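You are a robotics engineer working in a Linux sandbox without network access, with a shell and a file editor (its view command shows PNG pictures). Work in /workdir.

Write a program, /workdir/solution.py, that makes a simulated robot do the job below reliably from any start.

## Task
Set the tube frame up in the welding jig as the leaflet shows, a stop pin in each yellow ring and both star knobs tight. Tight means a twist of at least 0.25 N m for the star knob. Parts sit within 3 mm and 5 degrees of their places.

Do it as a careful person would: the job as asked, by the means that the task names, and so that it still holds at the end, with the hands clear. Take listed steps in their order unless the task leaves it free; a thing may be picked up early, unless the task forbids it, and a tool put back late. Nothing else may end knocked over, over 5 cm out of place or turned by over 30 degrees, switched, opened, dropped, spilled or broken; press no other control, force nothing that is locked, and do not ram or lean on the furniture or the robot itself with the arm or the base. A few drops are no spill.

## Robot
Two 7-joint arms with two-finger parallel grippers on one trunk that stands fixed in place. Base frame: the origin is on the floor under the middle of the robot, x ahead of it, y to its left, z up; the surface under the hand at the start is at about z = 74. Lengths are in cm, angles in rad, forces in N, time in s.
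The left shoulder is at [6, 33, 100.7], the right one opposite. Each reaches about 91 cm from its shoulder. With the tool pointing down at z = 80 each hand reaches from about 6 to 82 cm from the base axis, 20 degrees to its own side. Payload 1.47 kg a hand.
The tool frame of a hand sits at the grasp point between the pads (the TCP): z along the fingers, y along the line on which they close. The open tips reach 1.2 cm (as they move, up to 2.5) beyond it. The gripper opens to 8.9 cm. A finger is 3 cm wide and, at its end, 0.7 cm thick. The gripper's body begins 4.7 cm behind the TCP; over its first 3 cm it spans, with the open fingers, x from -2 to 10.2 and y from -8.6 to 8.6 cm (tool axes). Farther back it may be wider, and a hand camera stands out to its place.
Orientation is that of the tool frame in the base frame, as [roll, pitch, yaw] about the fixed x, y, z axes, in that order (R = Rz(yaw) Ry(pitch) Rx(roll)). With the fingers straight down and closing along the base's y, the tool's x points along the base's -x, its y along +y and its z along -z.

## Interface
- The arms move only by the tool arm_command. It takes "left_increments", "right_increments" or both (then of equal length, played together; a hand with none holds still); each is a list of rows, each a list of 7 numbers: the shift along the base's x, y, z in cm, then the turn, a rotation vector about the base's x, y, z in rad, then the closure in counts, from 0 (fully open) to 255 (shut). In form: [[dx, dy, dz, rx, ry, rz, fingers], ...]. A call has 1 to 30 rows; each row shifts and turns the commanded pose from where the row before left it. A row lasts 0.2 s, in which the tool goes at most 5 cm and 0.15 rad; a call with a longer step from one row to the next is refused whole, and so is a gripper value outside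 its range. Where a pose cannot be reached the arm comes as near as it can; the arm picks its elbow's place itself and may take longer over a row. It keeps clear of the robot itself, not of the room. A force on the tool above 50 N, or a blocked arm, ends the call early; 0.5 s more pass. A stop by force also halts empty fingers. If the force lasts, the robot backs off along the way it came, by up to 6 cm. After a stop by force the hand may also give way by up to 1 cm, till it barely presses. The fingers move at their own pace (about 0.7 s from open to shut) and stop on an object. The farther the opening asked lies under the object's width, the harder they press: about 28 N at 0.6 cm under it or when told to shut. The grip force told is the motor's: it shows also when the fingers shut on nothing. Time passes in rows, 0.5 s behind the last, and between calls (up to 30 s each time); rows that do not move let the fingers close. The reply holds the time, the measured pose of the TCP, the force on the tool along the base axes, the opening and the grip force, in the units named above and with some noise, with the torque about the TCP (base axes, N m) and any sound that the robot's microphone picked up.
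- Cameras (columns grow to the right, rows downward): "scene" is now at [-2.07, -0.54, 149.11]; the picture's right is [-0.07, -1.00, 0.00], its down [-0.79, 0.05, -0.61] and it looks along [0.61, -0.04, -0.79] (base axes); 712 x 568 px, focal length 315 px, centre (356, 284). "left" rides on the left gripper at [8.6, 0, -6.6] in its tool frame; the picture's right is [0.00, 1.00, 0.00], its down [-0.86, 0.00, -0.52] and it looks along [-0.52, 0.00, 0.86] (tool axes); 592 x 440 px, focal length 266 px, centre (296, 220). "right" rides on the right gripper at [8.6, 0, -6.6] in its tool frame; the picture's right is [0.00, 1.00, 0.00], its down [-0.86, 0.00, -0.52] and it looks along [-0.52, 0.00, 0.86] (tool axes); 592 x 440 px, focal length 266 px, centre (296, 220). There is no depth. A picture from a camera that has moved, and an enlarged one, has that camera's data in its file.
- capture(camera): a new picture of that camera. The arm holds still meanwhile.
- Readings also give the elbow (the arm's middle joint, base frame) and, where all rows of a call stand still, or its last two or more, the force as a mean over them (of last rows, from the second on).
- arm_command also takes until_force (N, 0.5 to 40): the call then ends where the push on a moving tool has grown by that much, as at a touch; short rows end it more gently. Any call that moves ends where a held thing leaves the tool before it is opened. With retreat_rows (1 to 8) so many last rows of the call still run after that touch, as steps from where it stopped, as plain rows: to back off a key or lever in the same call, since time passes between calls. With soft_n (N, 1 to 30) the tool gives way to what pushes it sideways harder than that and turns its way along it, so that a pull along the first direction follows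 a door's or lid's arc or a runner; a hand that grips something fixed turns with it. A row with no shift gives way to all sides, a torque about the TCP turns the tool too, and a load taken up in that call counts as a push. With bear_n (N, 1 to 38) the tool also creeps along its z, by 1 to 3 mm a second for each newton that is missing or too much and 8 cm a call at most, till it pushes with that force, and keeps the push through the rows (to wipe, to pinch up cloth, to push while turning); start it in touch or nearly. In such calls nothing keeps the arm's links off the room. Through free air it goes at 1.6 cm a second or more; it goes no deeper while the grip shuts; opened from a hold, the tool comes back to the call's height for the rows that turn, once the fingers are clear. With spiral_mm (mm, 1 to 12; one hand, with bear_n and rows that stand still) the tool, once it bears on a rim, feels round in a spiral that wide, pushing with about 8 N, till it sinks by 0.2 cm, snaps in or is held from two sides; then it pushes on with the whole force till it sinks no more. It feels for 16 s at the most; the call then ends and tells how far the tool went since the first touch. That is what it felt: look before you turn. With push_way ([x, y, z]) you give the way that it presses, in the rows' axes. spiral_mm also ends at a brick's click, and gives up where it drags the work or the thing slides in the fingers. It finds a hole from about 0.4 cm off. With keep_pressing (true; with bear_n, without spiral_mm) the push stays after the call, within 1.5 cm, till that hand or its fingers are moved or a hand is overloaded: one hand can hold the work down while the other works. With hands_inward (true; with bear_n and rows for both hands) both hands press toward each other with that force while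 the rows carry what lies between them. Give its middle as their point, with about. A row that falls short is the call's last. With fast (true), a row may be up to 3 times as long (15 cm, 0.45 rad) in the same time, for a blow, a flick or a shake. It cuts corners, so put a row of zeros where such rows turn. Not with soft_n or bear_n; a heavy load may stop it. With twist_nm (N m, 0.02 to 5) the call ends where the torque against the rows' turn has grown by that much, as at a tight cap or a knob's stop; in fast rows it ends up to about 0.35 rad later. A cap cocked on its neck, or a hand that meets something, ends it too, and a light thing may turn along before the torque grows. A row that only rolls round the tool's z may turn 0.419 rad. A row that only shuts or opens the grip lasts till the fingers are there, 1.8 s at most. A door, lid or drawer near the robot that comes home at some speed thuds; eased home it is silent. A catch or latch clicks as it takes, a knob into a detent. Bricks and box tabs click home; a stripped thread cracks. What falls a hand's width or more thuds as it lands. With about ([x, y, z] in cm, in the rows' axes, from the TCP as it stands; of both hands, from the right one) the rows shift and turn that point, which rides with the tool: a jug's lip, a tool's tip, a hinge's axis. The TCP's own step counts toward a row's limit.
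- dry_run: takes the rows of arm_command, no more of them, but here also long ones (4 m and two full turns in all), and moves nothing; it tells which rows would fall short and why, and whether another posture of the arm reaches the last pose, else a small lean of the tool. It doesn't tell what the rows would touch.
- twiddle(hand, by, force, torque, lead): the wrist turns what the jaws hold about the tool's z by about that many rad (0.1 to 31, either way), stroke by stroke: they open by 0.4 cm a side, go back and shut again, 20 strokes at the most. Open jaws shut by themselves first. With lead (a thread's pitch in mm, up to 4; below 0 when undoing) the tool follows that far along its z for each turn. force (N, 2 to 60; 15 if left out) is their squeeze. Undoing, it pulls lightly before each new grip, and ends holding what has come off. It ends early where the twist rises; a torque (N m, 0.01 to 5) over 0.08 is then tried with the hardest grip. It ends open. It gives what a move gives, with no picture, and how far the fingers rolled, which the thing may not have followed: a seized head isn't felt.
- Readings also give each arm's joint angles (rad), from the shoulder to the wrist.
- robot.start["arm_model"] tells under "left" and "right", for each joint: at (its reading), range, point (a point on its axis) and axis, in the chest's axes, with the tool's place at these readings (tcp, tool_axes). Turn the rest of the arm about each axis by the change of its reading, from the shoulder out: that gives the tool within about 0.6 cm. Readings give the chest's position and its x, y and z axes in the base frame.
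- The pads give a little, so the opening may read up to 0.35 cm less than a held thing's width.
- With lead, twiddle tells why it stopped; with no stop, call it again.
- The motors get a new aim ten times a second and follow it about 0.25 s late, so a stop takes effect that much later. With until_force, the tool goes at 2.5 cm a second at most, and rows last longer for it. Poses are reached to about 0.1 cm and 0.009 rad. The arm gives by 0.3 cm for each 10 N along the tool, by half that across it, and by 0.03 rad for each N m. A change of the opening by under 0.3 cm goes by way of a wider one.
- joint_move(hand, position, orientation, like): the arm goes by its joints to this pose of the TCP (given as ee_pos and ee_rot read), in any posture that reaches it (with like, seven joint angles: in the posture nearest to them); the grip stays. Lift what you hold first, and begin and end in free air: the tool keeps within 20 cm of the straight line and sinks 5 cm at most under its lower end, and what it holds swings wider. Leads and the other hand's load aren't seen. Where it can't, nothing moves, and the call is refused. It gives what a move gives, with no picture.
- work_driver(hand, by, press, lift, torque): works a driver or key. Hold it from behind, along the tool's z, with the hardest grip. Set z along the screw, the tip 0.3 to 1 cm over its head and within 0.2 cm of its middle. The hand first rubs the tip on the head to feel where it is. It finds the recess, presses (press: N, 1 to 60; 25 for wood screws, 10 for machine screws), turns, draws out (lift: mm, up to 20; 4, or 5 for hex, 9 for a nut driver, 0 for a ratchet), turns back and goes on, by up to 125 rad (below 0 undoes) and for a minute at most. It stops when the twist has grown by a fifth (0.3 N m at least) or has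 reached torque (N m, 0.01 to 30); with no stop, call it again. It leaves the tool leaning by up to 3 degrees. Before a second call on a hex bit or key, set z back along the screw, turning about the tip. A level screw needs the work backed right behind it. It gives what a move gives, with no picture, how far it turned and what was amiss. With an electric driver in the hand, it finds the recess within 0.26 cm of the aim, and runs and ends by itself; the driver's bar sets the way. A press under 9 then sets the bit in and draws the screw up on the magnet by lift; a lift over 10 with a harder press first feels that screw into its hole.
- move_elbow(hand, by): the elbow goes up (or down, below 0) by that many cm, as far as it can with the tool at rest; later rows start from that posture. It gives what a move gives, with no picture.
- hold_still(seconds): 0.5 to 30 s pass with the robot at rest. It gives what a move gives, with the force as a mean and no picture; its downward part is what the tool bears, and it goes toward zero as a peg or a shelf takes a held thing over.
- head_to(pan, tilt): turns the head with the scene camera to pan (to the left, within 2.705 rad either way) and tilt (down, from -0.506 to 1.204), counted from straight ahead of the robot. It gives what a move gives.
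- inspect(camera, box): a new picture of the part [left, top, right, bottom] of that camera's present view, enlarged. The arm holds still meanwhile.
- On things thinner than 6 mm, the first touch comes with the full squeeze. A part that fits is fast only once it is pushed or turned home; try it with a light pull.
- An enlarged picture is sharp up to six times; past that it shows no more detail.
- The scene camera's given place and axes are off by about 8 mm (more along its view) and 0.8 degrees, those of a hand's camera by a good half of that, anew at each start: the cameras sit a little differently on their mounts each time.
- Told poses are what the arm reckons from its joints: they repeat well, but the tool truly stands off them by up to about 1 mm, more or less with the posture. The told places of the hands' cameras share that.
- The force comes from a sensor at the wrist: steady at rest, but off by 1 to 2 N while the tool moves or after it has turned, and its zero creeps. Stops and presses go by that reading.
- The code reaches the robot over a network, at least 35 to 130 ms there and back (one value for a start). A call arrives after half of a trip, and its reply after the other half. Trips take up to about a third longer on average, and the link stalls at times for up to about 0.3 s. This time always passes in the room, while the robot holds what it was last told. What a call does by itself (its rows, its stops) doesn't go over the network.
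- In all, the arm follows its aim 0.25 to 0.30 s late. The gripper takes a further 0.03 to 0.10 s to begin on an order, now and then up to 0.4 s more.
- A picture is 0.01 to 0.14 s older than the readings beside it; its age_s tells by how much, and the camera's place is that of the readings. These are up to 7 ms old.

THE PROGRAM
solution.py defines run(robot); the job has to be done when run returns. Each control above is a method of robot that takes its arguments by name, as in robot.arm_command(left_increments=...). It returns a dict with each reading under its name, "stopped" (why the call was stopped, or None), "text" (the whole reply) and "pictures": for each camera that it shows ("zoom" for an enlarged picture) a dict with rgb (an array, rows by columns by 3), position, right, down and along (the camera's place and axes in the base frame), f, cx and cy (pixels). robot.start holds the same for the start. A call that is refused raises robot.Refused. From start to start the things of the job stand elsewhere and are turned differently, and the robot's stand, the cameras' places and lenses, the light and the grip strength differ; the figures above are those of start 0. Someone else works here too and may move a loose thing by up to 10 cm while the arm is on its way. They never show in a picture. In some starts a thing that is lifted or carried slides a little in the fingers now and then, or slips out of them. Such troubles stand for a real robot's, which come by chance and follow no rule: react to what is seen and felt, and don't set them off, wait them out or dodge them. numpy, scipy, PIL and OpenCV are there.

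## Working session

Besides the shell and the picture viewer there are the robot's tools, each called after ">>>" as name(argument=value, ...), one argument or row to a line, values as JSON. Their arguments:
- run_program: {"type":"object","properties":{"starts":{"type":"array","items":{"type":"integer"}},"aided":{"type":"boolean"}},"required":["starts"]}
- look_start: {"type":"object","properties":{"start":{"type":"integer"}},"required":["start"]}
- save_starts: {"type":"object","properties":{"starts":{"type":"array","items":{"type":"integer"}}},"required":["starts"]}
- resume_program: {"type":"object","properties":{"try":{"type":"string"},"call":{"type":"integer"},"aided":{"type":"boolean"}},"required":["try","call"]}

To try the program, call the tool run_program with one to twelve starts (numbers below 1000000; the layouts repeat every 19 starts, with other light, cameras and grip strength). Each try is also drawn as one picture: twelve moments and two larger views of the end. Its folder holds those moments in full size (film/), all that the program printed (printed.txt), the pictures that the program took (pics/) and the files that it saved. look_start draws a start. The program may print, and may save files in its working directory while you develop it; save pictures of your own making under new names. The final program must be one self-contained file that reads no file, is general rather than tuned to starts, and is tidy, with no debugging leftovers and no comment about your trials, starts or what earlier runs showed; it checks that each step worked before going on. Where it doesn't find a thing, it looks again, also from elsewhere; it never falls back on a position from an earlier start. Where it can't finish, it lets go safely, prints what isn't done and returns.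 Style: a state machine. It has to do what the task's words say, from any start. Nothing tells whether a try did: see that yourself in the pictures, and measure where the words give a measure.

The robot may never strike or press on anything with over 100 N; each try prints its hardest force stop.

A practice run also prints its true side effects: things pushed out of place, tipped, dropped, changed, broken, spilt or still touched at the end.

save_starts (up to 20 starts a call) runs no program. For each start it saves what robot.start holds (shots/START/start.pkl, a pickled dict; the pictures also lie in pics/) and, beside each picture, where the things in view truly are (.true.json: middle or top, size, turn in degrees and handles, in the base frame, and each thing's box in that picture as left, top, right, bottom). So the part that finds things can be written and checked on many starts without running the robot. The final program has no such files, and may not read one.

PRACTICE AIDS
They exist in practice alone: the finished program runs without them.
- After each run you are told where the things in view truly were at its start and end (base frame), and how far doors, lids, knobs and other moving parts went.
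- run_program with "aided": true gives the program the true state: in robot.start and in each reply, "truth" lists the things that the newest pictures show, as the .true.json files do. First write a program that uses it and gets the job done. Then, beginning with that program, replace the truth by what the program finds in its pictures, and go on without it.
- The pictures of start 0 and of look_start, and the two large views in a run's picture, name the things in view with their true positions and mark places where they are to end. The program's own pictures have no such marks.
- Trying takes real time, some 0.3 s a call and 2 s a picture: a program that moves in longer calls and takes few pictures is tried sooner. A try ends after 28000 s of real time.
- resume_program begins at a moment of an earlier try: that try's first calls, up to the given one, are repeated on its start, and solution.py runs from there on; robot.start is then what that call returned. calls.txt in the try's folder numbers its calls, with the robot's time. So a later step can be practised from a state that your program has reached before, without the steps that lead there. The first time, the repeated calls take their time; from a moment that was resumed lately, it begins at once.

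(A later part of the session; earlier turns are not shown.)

View /workdir/pics/m.png

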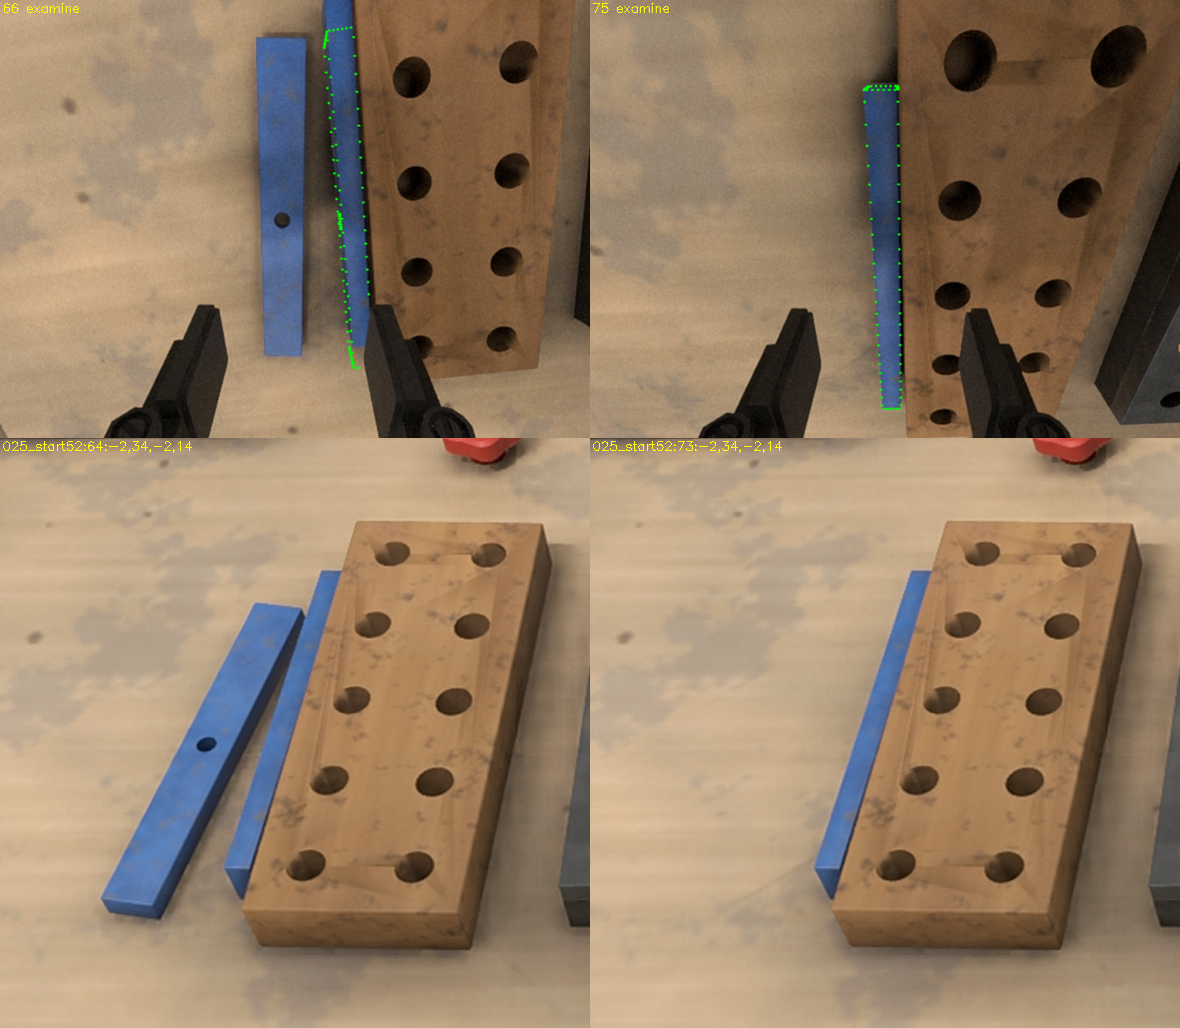

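```bash
cd /workdir && wc -l src/*.py && cat src/i_job.py
```

```text
   203 src/a_base.py
   140 src/b_shapes.py
   230 src/c_view.py
    78 src/d_fit.py
   340 src/e_find.py
   194 src/f_hand.py
   254 src/g_plan.py
   242 src/h_arm.py
   548 src/i_job.py
  2229 total

# --------------------------------------------------------------------------
# The state machine
# --------------------------------------------------------------------------

BENCH_HEIGHT = 74.0  # roughly; the hand cameras measure it
# A mitred tube comes down so far aside along its y, and slides home between these heights.
LEAD_IN = {LONG: (0.25, 0.6, 0.3), SHORT: (-0.2, 1.7, 0.8)}
KNOB_TORQUE = 0.45
SEEK_SPOTS = [(15, 8), (15, -12), (0, 25), (26, 32), (5, 50), (-24, 42), (-5, 0), (-26, 0),
              (0, -27), (26, -32), (5, -48), (-24, -42)]
MAX_SETBACKS = 30
MAX_MOVES = 90
MAX_SEARCHES = 5


class State(Enum):
    CALIBRATE = auto()
    SURVEY = auto()
    CHOOSE = auto()
    SEEK = auto()
    APPROACH = auto()
    GRIP = auto()
    CARRY = auto()
    LOWER = auto()
    RELEASE = auto()
    SHOVE = auto()
    PLUCK = auto()
    RESEAT = auto()
    TIGHTEN = auto()
    RECOVER = auto()
    FINISH = auto()
    END = auto()


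class JigJob:
    """Each state is a method of the same name that gives the next state."""

    def __init__(self, robot):
        self.link = Link(robot)
        self.head = Head(self.link)
        self.arms = [Arm(self.link, "left"), Arm(self.link, "right")]
        self.things = []
        self.phantoms = []     # sightings that a close look has disproved
        self.used_stops = []   # where the present part has been put down on its way
        self.doubted = []      # parts that seem to be in place, but need a close look
        self.move = Move()
        self.held = None       # the carried part's pose in the tool's frame
        self.seat = None       # where that part is to be set down
        self.calibrated = False
        self.surveyed = False  # nothing was touched since the last survey
        self.setbacks = self.moves = self.searches = 0

    def run(self):
        state = State.CALIBRATE
        while state is not State.END:
            trace("==", state.name, self.link.readings["clock"])
            try:
                state = getattr(self, state.name.lower())()
            except Setback as setback:
                print(f"{state.name.lower()}: {setback}")
                self.setbacks += 1
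                state = State.RECOVER if self.setbacks < MAX_SETBACKS + 3 else State.END
        for task in self.undone():
            print("Not done:", task)

    # What is known

    def open_places(self, kind):
        return [place for place in kind.places if not any(t.kind is kind and t.sits_at(place) for t in self.things)]

    def loose(self, kind):
        return [t for t in self.things if t.kind is kind and not t.placed]

    def slack_knobs(self):
        return [t for t in self.things if t.kind is KNOB and t.placed and not t.tight]

    def undone(self):
        missing = {kind.name: len(self.open_places(kind)) for kind in ORDER}
        tasks = [f"{count} x {name} not in place" for name, count in missing.items() if count]
        return tasks + ["star knob not tight"] * len(self.slack_knobs())

    def next_kind(self):
        return next((kind for kind in ORDER if self.open_places(kind)), None)

    def solids(self, without=None):
        return solids_of(t for t in self.things if t is not without)

    def terrain(self, without=None):
        return Terrain(self.solids(without))

    def clear_away(self, but=None):
        """Park every arm but that one, and make that one ready."""
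        for arm in self.arms:
            arm.frame = arm.usual_frame
            if not arm.parked and arm.contorted:
                arm.rise(20.0)
                arm.unpark()
            if not arm.parked and arm is not but:
                arm.travel(arm.ready_pose, self.terrain())
                arm.park()
        if but and but.parked:
            but.unpark()

    # Finding things

    def calibrate(self):
        for arm in self.arms:
            arm.park()
        plate, picture = self.sight_plate()
        plates = []
        for arm in self.arms:
            arm.frame = arm.usual_frame = inverse(plate)
            self.clear_away(but=arm)
            result = calibrate(self.calibration_pictures(arm), plate, 3.0)
            if result is None:
                raise Setback(f"the {arm.name} camera does not make out the jig")
            arm.mount, arm.usual_frame = result[0], inverse(result[1])
            plates.append(result[1])
        self.clear_away()
        result = calibrate([picture], nudged(plates[0], twist_between(*plates) / 2), 0.001)
        if result is None:
            raise Setback("the cameras disagree about the jig")
        self.head.mount, self.head.frame = result[0], inverse(result[1])
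        self.calibrated = True
        return State.SURVEY

    def sight_plate(self):
        """The plate's rough pose in the base frame, and an enlarged picture of it."""
        z = BENCH_HEIGHT - TABLE
        for pan in (0.0, 0.6, -0.6):
            self.link.call("head_to", pan=pan, tilt=0.92)
            self.head.lens = self.link.picture("scene")
            for distance, bearing in itertools.product((60, 35, 85), (0, 0.5, -0.5)):
                view = self.head.look(turn(Z * (pan + bearing))[None] @ (distance, 0, z), 28.0)
                rings = view.on_level(ring_pixels(view, z), z)
                if len(rings):
                    view = self.head.look(rings.mean(0)[None], 23.0)
                    plate = find_plate([view], z)
                    if plate is not None:
                        return plate, view.picture
        raise Setback("the jig is not to be seen")

    def calibration_pictures(self, arm):
        outward = unit(-arm.shoulder * (1, 1, 0))
        middle = -outward * max(6, np.hypot(*arm.shoulder[:2]) - 61)
        pictures = []
        for aside, height, spin, tilt in ((10, 18, -1.7, 0), (10, 13, 0, 0), (-10, 13, 0, 0), (-10, 18, 1.7, 0),
                                          (0, 13, 0.7, 0), (0, 12, 1.4, 0.65)):
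            position = middle + arm.side * aside * np.cross(Z, outward) + height * Z
            arm.go([pose_at(position, tool_axes(heading(outward) + arm.side * spin, tilt))])
            self.link.call("hold_still", seconds=0.6)
            pictures.append(arm.look().picture)
        return pictures

    def survey(self):
        """Look the whole bench over: check what is in place, and find everything else anew."""
        self.clear_away()
        view = self.head.panorama()
        placed = [t for t in self.things if t.placed]
        kept = [part for part in placed if still_shows(part, view, solids_of(t for t in placed if t is not part))]
        search = Search(view, kept, self.phantoms)
        search.find({kind: max(len(kind.places), 1) - sum(t.kind is kind for t in kept) for kind in KINDS})
        trace("lost", *[(t.kind.name, t.pose[:3, 3], t in kept) for t in placed if t not in kept or not t.placed])
        self.things, self.surveyed = search.things, True
        self.doubted += [t for t in self.things if t.placed and t not in kept]
        sketch("survey", [view], [(t.kind.shape, t.pose) for t in self.things])
        trace("found", *[(t.kind.name, t.pose[:3, 3], t.pose[2, 2], t.support) for t in self.things if t not in kept])
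        return State.CHOOSE

    def seek(self):
        """Look for the next part with the hand cameras, where the scene camera may not see it."""
        kind, sightings = self.next_kind(), []
        self.searches += 1
        self.things = [t for t in self.things if t not in self.loose(kind)]
        for spot in SEEK_SPOTS:
            arm = min(self.arms, key=lambda arm: abs(arm.shoulder[1] - spot[1]))
            self.clear_away(but=arm)
            sightings += self.look_around(arm, np.r_[spot, TABLE], kind)
            if any(part.support > SURE for part in sightings):
                break
        if not sightings:
            self.phantoms = []
            return State.SURVEY
        self.things.append(max(sightings, key=lambda part: part.support))
        return State.CHOOSE

    def look_around(self, arm, spot, kind, instead_of=None):
        """Search from over a spot, or just round it for a better match of a part; lists what is found."""
        axes = [tool_axes(heading(spot - arm.shoulder), tilt) for tilt in (0.2, 0.5, 0.8)]
        poses = np.array([pose_at(spot - a @ (-2.8, 0, 12.2), a) for a in axes])
        arm.opening = FULL_OPENING
        arm.travel(poses[arm.strain(poses).argmin()], self.terrain(), land=False)
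        view, others = arm.look(), [t for t in self.things if t is not instead_of]
        found = Search(view, others, self.phantoms, spot if instead_of else None).find({kind: 1})
        sketch("around", [view], [(t.kind.shape, t.pose) for t in found])
        trace("around", spot, *[(t.pose[:3, 3], t.pose[:3, 2], t.support) for t in found])
        return found

    # Choosing

    def choose(self):
        kind = self.next_kind()
        if self.setbacks >= MAX_SETBACKS or self.moves >= MAX_MOVES:
            return State.FINISH
        if kind is None:
            return State.TIGHTEN if self.slack_knobs() else State.FINISH if self.surveyed else State.SURVEY
        new_stage = kind in (LONG, CLAMP) and self.move.part and self.move.part.kind is not kind
        if new_stage and not self.surveyed:
            return State.SURVEY
        self.doubted = [t for t in self.doubted if t in self.things and t.placed]
        if self.doubted:
            return State.RESEAT
        planner, places = Planner(self.things, self.arms, self.used_stops), self.open_places(kind)
        wanted = [t for t in self.things if t.strayed] or self.loose(kind)
        parts = [part for part in wanted if part.kind is kind and not planner.covering(part)]
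        if self.adopt(planner.next_move(parts, places)):
            return State.APPROACH
        if not self.surveyed:
            return State.SURVEY
        if self.adopt(cheapest(planner.shove(part, places) for part in parts)):
            return State.SHOVE
        if self.adopt(planner.clearing(wanted)):
            return State.PLUCK
        return State.SEEK if self.searches < MAX_SEARCHES else State.FINISH

    def adopt(self, move):
        """Make that the present move, if it is a possible one."""
        if move.cost < np.inf:
            self.move = move
        return move.cost < np.inf

    # Fetching

    def approach(self):
        """Measure the part from close by, and plan its move again with that."""
        part, arm = self.move.part, self.move.arm
        trace("move", part.kind.name, arm.name, self.move.cost, self.move.stop.final, part.pose[:3, 3], part.pose[:3, 2], "to", self.move.stop.seat[:3, 3], self.move.stop.seat[:3, 2])
        if not self.examine():
            return State.CHOOSE
        planner = Planner(self.things, self.arms, self.used_stops, parked_price=3.0)
        places = self.open_places(part.kind)
        if self.move.stop.final:
            places = [place for place in places if apart(place, self.move.stop.seat) < 2]
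        if not places or part.placed or planner.covering(part):
            return State.CHOOSE
        return State.GRIP if self.adopt(planner.next_move([part], places)) and self.move.arm is arm else State.CHOOSE

    def pluck(self):
        """Pinch a part that is wedged or in the way, to lay it aside."""
        part, arm = self.move.part, self.move.arm
        trace("pluck", part.kind.name, arm.name, self.move.cost, part.pose[:3, 3], part.pose[:3, 2])
        placed, planner = part.placed, Planner(self.things, [arm])
        as_thought = self.examine() and part.placed == placed and not planner.covering(part)
        return State.GRIP if as_thought and self.adopt(planner.pluck(part)) else State.CHOOSE

    def reseat(self):
        """Measure a placed part from close by; a tube is set in afresh unless it lies just right."""
        part = self.doubted.pop()
        place = part.nearest_place

        def planned(arms):
            return self.adopt(Planner(self.things, arms).toward(part, part.pose, place, relays=0))

        astray = planned(self.arms) and self.examine() and part.kind in TUBES and apart(part.pose, place) > 0.12
        return State.GRIP if astray and planned([self.move.arm]) else State.CHOOSE

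    def examine(self):
        """Refine the part's pose from above; False if it lies otherwise than was thought."""
        part, kind = self.move.part, self.move.part.kind
        self.moves += 1
        self.clear_away(but=self.move.arm)
        views, solids, found = self.close_views(), self.solids(part), []
        match = best_match(kind, part.look_alikes, views, solids)
        if not is_credible(kind, match, 0.7 if kind is KNOB else 0.55):
            trace("doubtful", match.support, match.ends)
            found = self.look_around(self.move.arm, part.pose[:3, 3], kind, instead_of=part)
            match = best_match(kind, [match.pose] + [pose for t in found for pose in t.look_alikes], views, solids)
        trace("examined", twist_between(part.pose, match.pose) * [1, 1, 1, 57, 57, 57], match.support, match.ends, match.seen)
        sketch("examine", views, [(kind.shape, match.pose)])
        if is_credible(kind, match, LIKELY):
            part.pose, part.support = match.pose, MEASURED
            return True
        self.things.remove(part)
        self.phantoms.append(part)
        if not found or found[0].support < LIKELY:
            raise Setback(f"the {kind.name} is not where it was seen")
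        self.things += found
        return False

    def close_views(self):
        """The part from over where it is to be gripped, and from more sides unless it lies square on the bench."""
        part, arm, tool, terrain = self.move.part, self.move.arm, self.move.pick, self.terrain()
        arm.opening = GRASPS[part.kind].width + 3.0
        arm.travel(drawn_back(tool, 6.0), terrain, land=False)
        points = carry(part.pose, part.kind.shape.points)
        raised = part.placed or (part.kind in SLENDER and part.pose[2, 3] > TABLE + TUBE)
        views = self.views_of(part, arm) if raised else [arm.look(points)]
        if not lies_square(part.kind, part.pose):
            pivot = pose_at(part.pose[:3, 3])
            asides = np.array([nudged(pivot, np.r_[Z, spin * tool[:3, 2]]) @ inverse(pivot) @ arm.pose
                               for spin in (0.8, -0.8)])
            costs = np.minimum(crowding(asides, arm.opening, terrain, arm.shoulder), 9) + arm.strain(asides)
            if costs.min() < np.inf:
                arm.travel(asides[costs.argmin()], terrain, land=False)
                views.append(arm.look(points))
        return views

    def grip(self):
        move, part, arm = self.move, self.move.part, self.move.arm
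        above = drawn_back(move.pick, 4.5)
        self.surveyed = False
        trace("grip", move.cost, move.openings, (inverse(part.pose) @ move.pick)[:3, 3], move.pick[:3, 2], move.stop and move.put[:3, 2])
        arm.opening = move.openings[0]
        arm.travel(above, self.terrain())
        arm.settle(above)
        if arm.feel([move.pick], 6.0) > 0.3:
            arm.shunned.append(move.pick)
            raise Setback(f"the fingers met something on the way down to the {part.kind.name}")
        width = arm.set_fingers(0.0)
        trace("width", width, arm.reading("ft_force"), twist_between(move.pick, arm.pose) * [1, 1, 1, 57, 57, 57])
        across = between_pads(carry(inverse(move.pick) @ part.pose, part.kind.shape.points))[:, 1]
        if abs(width - np.ptp(across)) > (0.4 if move.stop else 0.6):
            arm.set_fingers(move.openings[0])
            raise Setback(f"the fingers shut to {width:.1f} cm, which is not the {part.kind.name}")
        self.held = inverse(arm.pose) @ part.pose
        self.held[1, 3] = (inverse(move.pick) @ part.pose)[1, 3]
        arm.go([above], step=1.5)
        self.check_hold()
        if move.stop is None:
            return State.RECOVER
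        self.seat = shifted(move.put @ inverse(move.pick) @ part.pose, -move.stop.drop * Z)
        return State.CARRY

    def holding(self):
        return self.held is not None and self.move.arm.reading("width") > 0.7

    def check_hold(self):
        if not self.holding():
            raise Setback(f"the {self.move.part.kind.name} is no longer in the fingers")

    def carry(self):
        part, arm = self.move.part, self.move.arm
        load = carry(self.held, part.kind.shape.points[::2])
        arm.travel(shifted(self.seat, self.move.stop.hover * Z) @ inverse(self.held), self.terrain(part), load)
        self.check_hold()
        return State.LOWER

    # Fitting

    def views_of(self, part, arm):
        """The part from the hand and from the head, both tied to the jig where it shows."""
        points = carry(part.pose, part.kind.shape.points)
        view = arm.look(np.r_[points, points * (1, 1, 0)], 5.0)
        if (abs(part.pose[:2, 3]) < (14, 22)).all():
            view = arm.sight_jig(view, part.pose[:3, 3] * (1, 1, 0), self.solids())
        return [view, self.head.look(points, 2.0, arm.solids)]

    def measure_hold(self):
        """See how the part sits in the fingers."""
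        part, arm = self.move.part, self.move.arm
        shape, part.pose = part.kind.shape, arm.pose @ self.held
        views = self.views_of(part, arm)
        pose, (side, closing, ahead) = arm.pose @ self.held, arm.pose[:3, :3].T
        matches = []
        for slide, swing, handicap in ((0.25, 0.1, 0.0), (1.0, 0.3, 0.03), (1.5, 1.0, 0.06)):
            turns = [swing / shape.radius * closing, 0.1 / max(shape.radius, 5) * Z]
            turns += [0.3 * pose[:3, 2]] * (part.kind is KNOB)
            moves = freedoms([slide * side, 0.2 * closing, slide * ahead], turns)
            match = fit(shape, pose, views, moves, self.solids(part))
            matches.append((match.support - handicap, match))
            trace("hold", (twist_between(pose, match.pose).reshape(2, 3) @ arm.pose[:3, :3]).ravel() * [1, 1, 1, 57, 57, 57], match.support, match.ends, match.seen)
        match = max(matches, key=lambda entry: entry[0])[1]
        sketch("hold", views, [(shape, match.pose), (PLATE_FACE, np.eye(4))])
        if not match.beats(0.25):
            raise Setback(f"cannot see how the {part.kind.name} sits in the fingers")
        part.pose, self.held = match.pose, inverse(arm.pose) @ match.pose

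    def align(self, aside):
        """Bring the part over its seat, so far aside; gives the tool poses that set it down there and in the seat."""
        part, arm = self.move.part, self.move.arm
        for _ in range(3):
            self.measure_hold()
            if self.move.stop.final or part.kind is PIN:
                self.seat = part.nearest_alike(self.seat)
            home = self.seat @ inverse(self.held)
            entry = shifted(home, aside * self.seat[:3, 1])
            hover = shifted(entry, self.move.stop.hover * Z)
            change = np.hypot(*(hover - arm.pose)[:2, 3]) + 10 * angle_between(hover, arm.pose)
            if crowding(hover[None], GRASPS[part.kind].width, self.terrain(part), arm.shoulder)[0] == np.inf:
                raise Setback(f"the {part.kind.name} has turned too far in the fingers")
            arm.settle(hover)
            if change < 0.8:
                break
        return entry, home

    def lower(self):
        """Set the part down by feel; if it stops short, look again and then feel round for its seat."""
        move, arm, kind = self.move, self.move.arm, self.move.part.kind
        aside, *heights = LEAD_IN.get(kind, (0,)) if move.stop.final else (0,)
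        opened = hand_model(move.openings[1])
        for attempt, share in enumerate((1, 0, 1, 0.4)):
            entry, home = self.align(share * aside)
            hand = carry(home, np.r_[arm.model.fingers, opened.fingers, opened.body])
            stay = (self.terrain(move.part).height(hand) - hand[:, 2]).max() + (-0.15 if move.stop.topples else 0.15)
            stay = np.clip(stay, -0.2, move.stop.drop + 0.4)
            way = [shifted(pose, height * Z) for pose, height in zip((entry, home), heights)]
            arm.feel(way + [shifted(home, stay * Z)], 8.0 if kind in (LONG, KNOB) else 5.0, step=0.3)
            self.check_hold()
            low_enough = home[2, 3] + max(stay, 0) + 0.4
            trace("lowered", kind.name, attempt, "stay", stay, arm.reading("ft_force"), twist_between(home, arm.pose) * [1, 1, 1, 57, 57, 57])
            for spiral in ({}, {"spiral_mm": 3 + attempt}):
                if arm.pose[2, 3] > low_enough and attempt and not aside:
                    arm.follow([arm.pose] * 8, bear_n=9, push_way=[0, 0, -1], **spiral)
                    self.check_hold()
                    trace("spiral left", spiral, twist_between(home, arm.pose))
            if arm.pose[2, 3] <= low_enough or not move.stop.final:
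                return State.RELEASE
            arm.go([shifted(arm.pose, Z * (home[2, 3] + move.stop.hover - arm.pose[2, 3]))], step=1.5)
        if kind in TUBES:
            seated, = kind.shape.solids(self.seat)
            self.doubted = [t for t in self.things if seated.distance(carry(t.pose, t.kind.shape.points)).min() < 1]
        raise Setback(f"the {kind.name} does not go into its place")

    def release(self):
        """Let go, lift the hand and see where the part has come to rest."""
        part, arm, stop, kind = self.move.part, self.move.arm, self.move.stop, self.move.part.kind
        part.pose, self.held = arm.pose @ self.held, None
        arm.set_fingers(self.move.openings[1])
        if stop.topples:
            arm.go([shifted(arm.pose, 2.0 * unit(stop.fall * (1, 1, 0)) + 0.3 * Z)], step=0.4)
        arm.go([drawn_back(arm.pose, 5.0)], step=1.5)
        part.pose = part.nearest_alike(stop.rest)
        if not stop.final:
            self.used_stops.append(stop)
            return State.CHOOSE
        self.used_stops = []
        views = self.views_of(part, arm)
        moves = resting_moves(kind, part.pose, 0.1 if kind is PIN else 0.4)
        match = fit(kind.shape, part.pose, views, np.r_[moves, freedoms([0.6 * Z])], self.solids(part))
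        if match.pose[2, 3] < part.pose[2, 3] - 0.05:
            match = fit(kind.shape, part.pose, views, moves, self.solids(part))
        trace("rests", kind.name, twist_between(part.pose, match.pose) * [1, 1, 1, 57, 57, 57], match.support, match.ends, match.seen)
        sketch("rests", views, [(kind.shape, match.pose)])
        if not shows_in_place(kind, match):
            self.things.remove(part)
            raise Setback(f"the {kind.name} does not show in its place")
        part.pose = match.pose
        return State.CHOOSE

    def shove(self):
        """Push a part that cannot be gripped where it lies to where it can."""
        move, arm = self.move, self.move.arm
        before = move.part.pose
        if not self.examine():
            return State.CHOOSE
        start, end = (shifted(pose, (move.part.pose - before)[:3, 3] * (1, 1, 0)) for pose in (move.pick, move.put))
        self.surveyed = False
        arm.opening = move.openings[0]
        arm.travel(shifted(start, 4.5 * Z), self.terrain())
        if arm.feel([start], 6.0) > 0.3 or arm.feel([end], 14.0) > 1.0:
            arm.shunned.append(start)
        arm.go([shifted(arm.pose, 0.5 * unit((start - end)[:3, 3]))], step=1.5)
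        arm.go([shifted(arm.pose, 8.0 * Z)])
        return State.SURVEY

    def tighten(self):
        knob = self.slack_knobs()[0]
        place = knob.nearest_place
        arm = min(self.arms, key=lambda arm: np.linalg.norm(place[:3, 3] - arm.shoulder))
        self.moves += 1
        self.surveyed = False
        self.clear_away(but=arm)
        flats = heading(knob.pose[:3, 0]) + np.pi / 2
        outward = heading(place[:3, 3] - arm.shoulder)
        tool = pose_at((*place[:2, 3], knob.pose[2, 3] + finger_tip(GRASPS[KNOB].width) - 0.9),
                       tool_axes(outward + wrap(flats - outward, np.pi / 5)))
        arm.opening = 6.5
        arm.travel(shifted(tool, 4.0 * Z), self.terrain())
        self.measure_knob(knob, arm)
        arm.settle(shifted(tool, 4.0 * Z))
        if arm.feel([tool], 6.0) > 0.3:
            raise Setback("the fingers met something on the way down to the star knob")
        for _ in range(6):
            reply = self.link.call("twiddle", hand=arm.name, by=25.0, force=20.0, torque=KNOB_TORQUE, lead=1.25)
            trace("twiddle", reply["stopped"], reply.get("fingers rolled"), arm.pose[:3, 3], arm.reading("torque"))
            if "rose to the torque" in (reply["stopped"] or ""):
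                knob.tight = True
                break
        arm.go([shifted(arm.pose, 5.0 * Z)], step=1.5)
        arm.travel(shifted(tool, 4.0 * Z), self.terrain())
        self.measure_knob(knob, arm)
        knob.tight = knob.tight and apart(knob.pose, place) < 0.4
        if not knob.tight:
            raise Setback("the star knob is not screwed down")
        return State.CHOOSE

    def measure_knob(self, knob, arm):
        views = self.views_of(knob, arm)
        match = knob_on_stud(knob.nearest_place, views, self.solids(knob))
        trace("knob", twist_between(knob.pose, match.pose), match.support)
        sketch("knob", views, [(KNOB.shape, match.pose)])
        if match.support < LIKELY:
            self.things.remove(knob)
            raise Setback("the star knob is not on its stud")
        knob.pose = match.pose

    # Ending

    def recover(self):
        """Put down whatever is held, lift the hands clear and start again from a fresh look."""
        if self.holding():
            self.put_aside()
        self.held = None
        for arm in self.arms:
            if not arm.parked:
                if arm.opening < arm.reading("width") - 0.3:
                    arm.set_fingers(arm.reading("width") + 0.8)
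                arm.rise(14.0)
        return State.SURVEY if self.calibrated else State.CALIBRATE

    def put_aside(self):
        """Lower the held part onto the free bench, or where it is if the arm doesn't get there."""
        part, arm = self.move.part, self.move.arm
        shape, terrain = part.kind.shape, self.terrain(part)
        arm.rise(arm.pose[2, 3] + 4.0)
        rotation, tools = (arm.pose @ self.held)[:3, :3], []
        if part.kind in SLENDER:
            rotation = turn_between(rotation[:, 0], unit(rotation[:, 0] * (1, 1, 0))) @ rotation
        for turned in products(spins(Z, 8), [rotation]):
            spot = free_spot(shape.points[::7] @ turned.T, terrain, self.arms)
            if spot is not None:
                tools.append(pose_at(spot + Z * (shape.drop(turned) + 4.0), turned) @ inverse(self.held))
        if tools:
            with contextlib.suppress(Setback):
                load = carry(self.held, 1.2 * shape.points[::2]) + 2 * Z
                arm.travel(min(tools, key=arm.strain), terrain, load, land=False)
        if self.holding():
            lowest = carry(arm.pose @ self.held, shape.points)[:, 2].min()
            arm.feel([shifted(arm.pose, Z * (TABLE - 1.0 - lowest))], 8.0)

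    def finish(self):
        self.clear_away()
        return State.END


def run(robot):
    JigJob(robot).run()
```

```bash
cd /workdir && cat src/g_plan.py
```

```text
# --------------------------------------------------------------------------
# Choosing what to move, and how
# --------------------------------------------------------------------------

HOVER = {PIN: 3.1, LONG: 2.9, SHORT: 3.2, CROSS: 3.1, CLAMP: 3.9, KNOB: 1.95}
PIN_DROP = 0.8
THREAD = 0.75  # a knob comes down so far as it is screwed on
RELAY_PRICE = 3.5
OPENING_SLACKS = ((1.6, 0.0), (0.9, 0.5), (0.5, 1.5))  # wider than the part by, price

# How a part can be put down to be taken afresh: turned so when let go, from so high, to come to lie so.
PUT_FLAT = [(FLAT, 0.0, FLAT)]
PUT_MITRED = PUT_FLAT + [way for side in (ON_SIDE, ON_SIDE.T)
                         for way in ((side, 0.0, side), (turn(0.39 * rotvec_of(side)), 0.4, FLAT))]
LAY_BYS = {PIN: PUT_FLAT + [(ON_END, PIN_DROP, ON_END)], LONG: PUT_MITRED, SHORT: PUT_MITRED, CROSS: PUT_FLAT,
           CLAMP: PUT_FLAT + [(ON_SIDE, 0.0, ON_SIDE), (turn(X * 0.73), 0.45, FLAT)],
           KNOB: PUT_FLAT + [(ON_SIDE, 0.4, ON_SIDE)]}


@dataclass
class Holds:
    """For each of a kind's grasps, the best way for one arm to take it at one pose."""

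    costs: np.ndarray
    tools: np.ndarray
    openings: np.ndarray

    @classmethod
    def at(cls, kind, pose, terrain, arm):
        grasps = GRASPS[kind]
        alike = np.array([pose @ pose_at(0, symmetry) for symmetry in kind.symmetries])
        tools = alike[:, None] @ grasps.poses
        costs = np.repeat(arm.strain(tools)[None], len(OPENING_SLACKS), 0)
        within = np.isfinite(costs[0])
        for layer, (slack, price) in zip(costs, OPENING_SLACKS):
            crowded = crowding(tools[within], grasps.width + slack, terrain, arm.shoulder)
            layer[within] += price + crowded
            layer[~within] = np.inf
            within[within] = crowded > 0.5
        each = np.arange(len(grasps.costs))
        slack, symmetry = np.unravel_index(costs.reshape(-1, len(each)).argmin(0), costs.shape[:2])
        openings = grasps.width + np.array(OPENING_SLACKS)[slack, 0]
        return cls(costs[slack, symmetry, each], tools[symmetry, each], openings)


@dataclass
class Stop:
    """Where a part is set down from hover above, at most drop short of that, and how it then lies."""

    seat: np.ndarray
    hover: float
    drop: float
    rest: np.ndarray
    final: bool = False

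    @classmethod
    def in_jig(cls, kind, place):
        seat = shifted(place, THREAD * Z) if kind is KNOB else place
        return cls(seat, HOVER[kind], PIN_DROP if kind is PIN else 0.0, seat, final=True)

    @property
    def fall(self):
        return (self.rest - self.seat)[:3, 3]

    @property
    def topples(self):
        return self.fall[2] < -0.1


@dataclass
class Move:
    """One part taken by one arm at the tool pose pick and let go at put."""

    cost: float = np.inf
    part: Thing = None
    arm: "Arm" = None
    pick: np.ndarray = None
    put: np.ndarray = None
    openings: tuple = ()
    stop: Stop = None


def cheapest(moves):
    return min(moves, key=lambda move: move.cost, default=Move())


def levelled(kind, pose):
    """A pin's pose spun about its own axis so that its y is level."""
    if kind is not PIN:
        return pose
    axis = pose[:3, 2]
    lean = np.arccos(np.clip(axis[2], -1, 1))
    return pose_at(pose[:3, 3], turn(Z * heading(axis) * (np.sin(lean) > 0.01)) @ turn(Y * lean))


def free_spot(footprint, terrain, arms):
    """A point of the bench between the arms round which there is room for the footprint, or None."""
    between = (-20, np.mean([arm.shoulder[1] for arm in arms]), TABLE)
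    spots = np.mgrid[-31:-16:1.0, -40:41:1.0, TABLE:TABLE + 1].reshape(3, -1).T
    spots = spots[np.argsort(np.linalg.norm((spots - between) * (1.5, 1, 1), axis=1))]
    under = spots[:, None] + footprint
    crowded = sum(((terrain.height(under, margin) > TABLE) | ~on_bench(under, margin)).any(1) for margin in (1, 2, 4))
    return spots[crowded.argmin()] if crowded.min() < 3 else None


class Planner:
    """Plans for one arrangement of the things; beginning with a parked arm costs parked_price."""

    def __init__(self, things, arms, used_stops=(), parked_price=0.3):
        self.things, self.arms, self.used_stops, self.parked_price = things, arms, used_stops, parked_price
        self.terrains, self.known = {}, {}

    def terrain(self, without=None):
        if without not in self.terrains:
            self.terrains[without] = Terrain(solids_of(t for t in self.things if t is not without))
        return self.terrains[without]

    def holds(self, part, pose, arm):
        without = part if apart(part.pose, pose) < 2 * part.kind.shape.radius + 3 else None
        key = part.kind, pose.tobytes(), arm, without
            self.known[key] = Holds.at(part.kind, levelled(part.kind, pose), self.terrain(without), arm)

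    def move(self, part, start, stop):
        moves = []
        for arm in self.arms:
            take, leave = self.holds(part, start, arm), self.holds(part, shifted(stop.seat, stop.drop * Z), arm)
            costs = GRASPS[part.kind].costs + take.costs + leave.costs
            if start is part.pose:
                costs += 30 * max(SURE - part.support, 0) + arm.parked * self.parked_price
            best = costs.argmin()
            moves.append(Move(costs[best], part, arm, take.tools[best], leave.tools[best],
                              (take.openings[best], leave.openings[best]), stop))
        return cheapest(moves)

    def lay_bys(self, kind):
        """Stops on the free bench, from which a part can be taken afresh."""
            self.known[kind] = []
            for (held, drop, lying), yaw in itertools.product(LAY_BYS[kind], spins(Z, 8)):
                if kind in SMALL and held is FLAT and yaw[0, 0] < 1:
                    continue
                seat, rest = (pose_at(Z * kind.shape.drop(rotation), yaw @ rotation) for rotation in (held, lying))
                pivot = kind.shape.points[(kind.shape.points @ held[2]).argmin()]
                toppling = (carry(seat, pivot) - carry(rest, pivot)) * (1, 1, 0)
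                hand = np.outer((3, 6, 9), unit(toppling))
                spot = free_spot(np.r_[carry(seat, kind.shape.points[::7]), hand], self.terrain(), self.arms)
                if spot is not None:
                    self.known[kind].append(Stop(shifted(seat, spot), 1.5 + drop, drop, shifted(rest, spot + toppling)))
        return self.known[kind]

    def covering(self, part):
        """The parts that lie over this one."""
        rising = carry(part.pose, 0.9 * part.kind.shape.points[::2]) + np.arange(0.7, 6, 0.7)[:, None, None] * Z
        higher = [t for t in self.things if t.kind in ORDER and t.pose[2, 3] > part.pose[2, 3] + 0.5]
        return [t for t in higher if t.holds_any(rising)]

    def topmost(self, parts):
        """Those of the parts that lie open, and for the others what has to come off them first."""
        return [top for part in parts for top in self.topmost(self.covering(part)) or [part]]

    def beside(self, part):
        """The parts within a finger's breadth of this one; placed ones only if it lies in the jig."""
        body = carry(part.pose, part.kind.shape.points)
        others = [t for t in self.things if t.kind in ORDER and t is not part and (part.strayed or not t.placed)]
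        return [t for t in others if t.holds_any(body, 2.5)]

    def blocking(self, part, place):
        """The other loose parts that lie at that place."""
        points = carry(place, part.kind.shape.points[::3] * (0.8, 0.9, 0.9)) + np.array([0, 2, 4])[:, None, None] * Z
        return [t for t in self.things if t.kind in ORDER and t is not part and not t.placed and t.holds_any(points)]

    def toward(self, part, start, place, relays=2):
        """The first of the moves that take the part to its place, with the cost of them all."""
        moves = [self.move(part, start, Stop.in_jig(part.kind, place))]
        if relays and moves[0].cost > RELAY_PRICE + 1:
            for stop in self.lay_bys(part.kind):
                first = self.move(part, start, stop)
                repeats = sum(angle_between(stop.seat, used.seat) < 0.1 for used in self.used_stops)
                cost = first.cost + RELAY_PRICE * (1 + repeats)
                if cost < cheapest(moves).cost:
                    moves.append(replace(first, cost=cost + self.toward(part, stop.rest, place, relays - 1).cost))
        return cheapest(moves)

    def next_move(self, parts, places):
        """Share the parts out among the places, and begin with the easiest."""
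        moves = [[Move() if self.blocking(part, place) else self.toward(part, part.pose, place) for place in places]
                 for part in parts]
        costs = np.reshape([[min(move.cost, 1e3) for move in row] for row in moves], (len(parts), len(places)))
        return cheapest(moves[i][j] for i, j in zip(*linear_sum_assignment(costs)))

    def pluck(self, part):
        """The best pinch for a part that is only to be laid aside; none is ruled out before a close look."""
        worst, moves = np.inf if part.support == MEASURED else 50.0, []
        for (tool, opening, cost), arm in itertools.product(pinches(part), self.arms):
            cost += arm.strain(tool)
            if cost < cheapest(moves).cost:
                cost += min(*crowding(tool[None], opening, self.terrain(part), arm.shoulder), worst)
                moves = [cheapest([*moves, Move(cost, part, arm, tool, openings=(opening,))])]
        return cheapest(moves)

    def clearing(self, parts):
        """A pinch that helps parts which cannot be moved: at what blocks their places, at them or beside them."""
        blocking = [t for part in parts for place in part.kind.places for t in self.blocking(part, place)]
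        beside = [t for part in parts for t in self.beside(part)]
        for group in (blocking, parts, *([t for t in beside if t.kind is kind] for kind in reversed(ORDER))):
            move = cheapest(self.pluck(t) for t in set(self.topmost(group)) if not t.tight)
            if move.cost < np.inf:
                return move
        return Move()

    def shove(self, part, places):
        """The cheapest push along the bench after which the part can be taken."""
        shape, moves = part.kind.shape, []
        core = carry(part.pose, shape.points[::3] * (1, 0.8, 0.8))
        azimuth = 0.0 if part.kind in SMALL else heading(part.pose[:3, 0])
        for way in ring_of(1.0, 0, 8 if part.kind in SMALL else 4) @ turn(Z * azimuth).T:
            for distance in (3.0, 6.0, 10.0, 15.0, 20.0):
                swept = core + np.arange(0.5, distance + 0.5, 0.5)[:, None, None] * way
                end = shifted(part.pose, distance * way)
                if (swept[..., 2] < self.terrain(part).height(swept)).any() or not on_bench(swept, 3.0).all():
                    break
                push = cheapest(self.push(part, way, distance, arm) for arm in self.arms)
                if push.cost < cheapest(moves).cost:
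                    later = Thing(part.kind, end)
                    planner = Planner([later if t is part else t for t in self.things], self.arms)
                    afterward = planner.next_move([later], places)
                    moves.append(replace(push, cost=push.cost + 0.2 * distance + afterward.cost))
        return cheapest(moves)

    def push(self, part, way, distance, arm):
        """Where the fingers come down behind the part, and where they end."""
        body = carry(part.pose, part.kind.shape.points) - part.pose[:3, 3]
        across = np.cross(Z, way)
        opening = 4.0 if np.ptp(body @ across) > 8 else 0.0
        rear = part.pose[:3, 3] + way * (body @ way).min() + Z * (body[:, 2].min() + min(np.ptp(body[:, 2]), TUBE) / 2)
        ways, yaws = [], np.arange(0, ROUND, HALF if opening else HALF / 2)
        for yaw, tilt in itertools.product(yaws, (0, 0.3, 0.55, 0.7, 0.8, 0.9)):
            axes = tool_axes(heading(way) + yaw, tilt)
            tips = hand_model(opening).fingers @ axes.T
            tips = tips[tips[:, 2] < tips[:, 2].min() + 0.1]
            touching = rear - (tips @ way).max() * way - tips[:, 2].min() * Z
            ways += [(pose_at(touching + aside * across - back * way, axes), back, 2 * abs(aside) + 0.3 * back)
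                     for back in (0.7, 1.2, 1.7, 2.3, 3.0) for aside in (0, 0.5, -0.5, 1, -1)]
        starts, backs, prices = map(np.array, zip(*ways))
        costs = prices + crowding(starts, opening, self.terrain(), arm.shoulder) + arm.strain(starts)
        ends = starts.copy()
        for _ in range(12):
            ends[:, :3, 3] += np.outer(backs + distance, way) / 12
            costs += (crowding(ends, opening, self.terrain(part), arm.shoulder) + arm.strain(ends)) / 12
        best = costs.argmin()
        return Move(costs[best], part, arm, starts[best], ends[best], (opening, opening))
```

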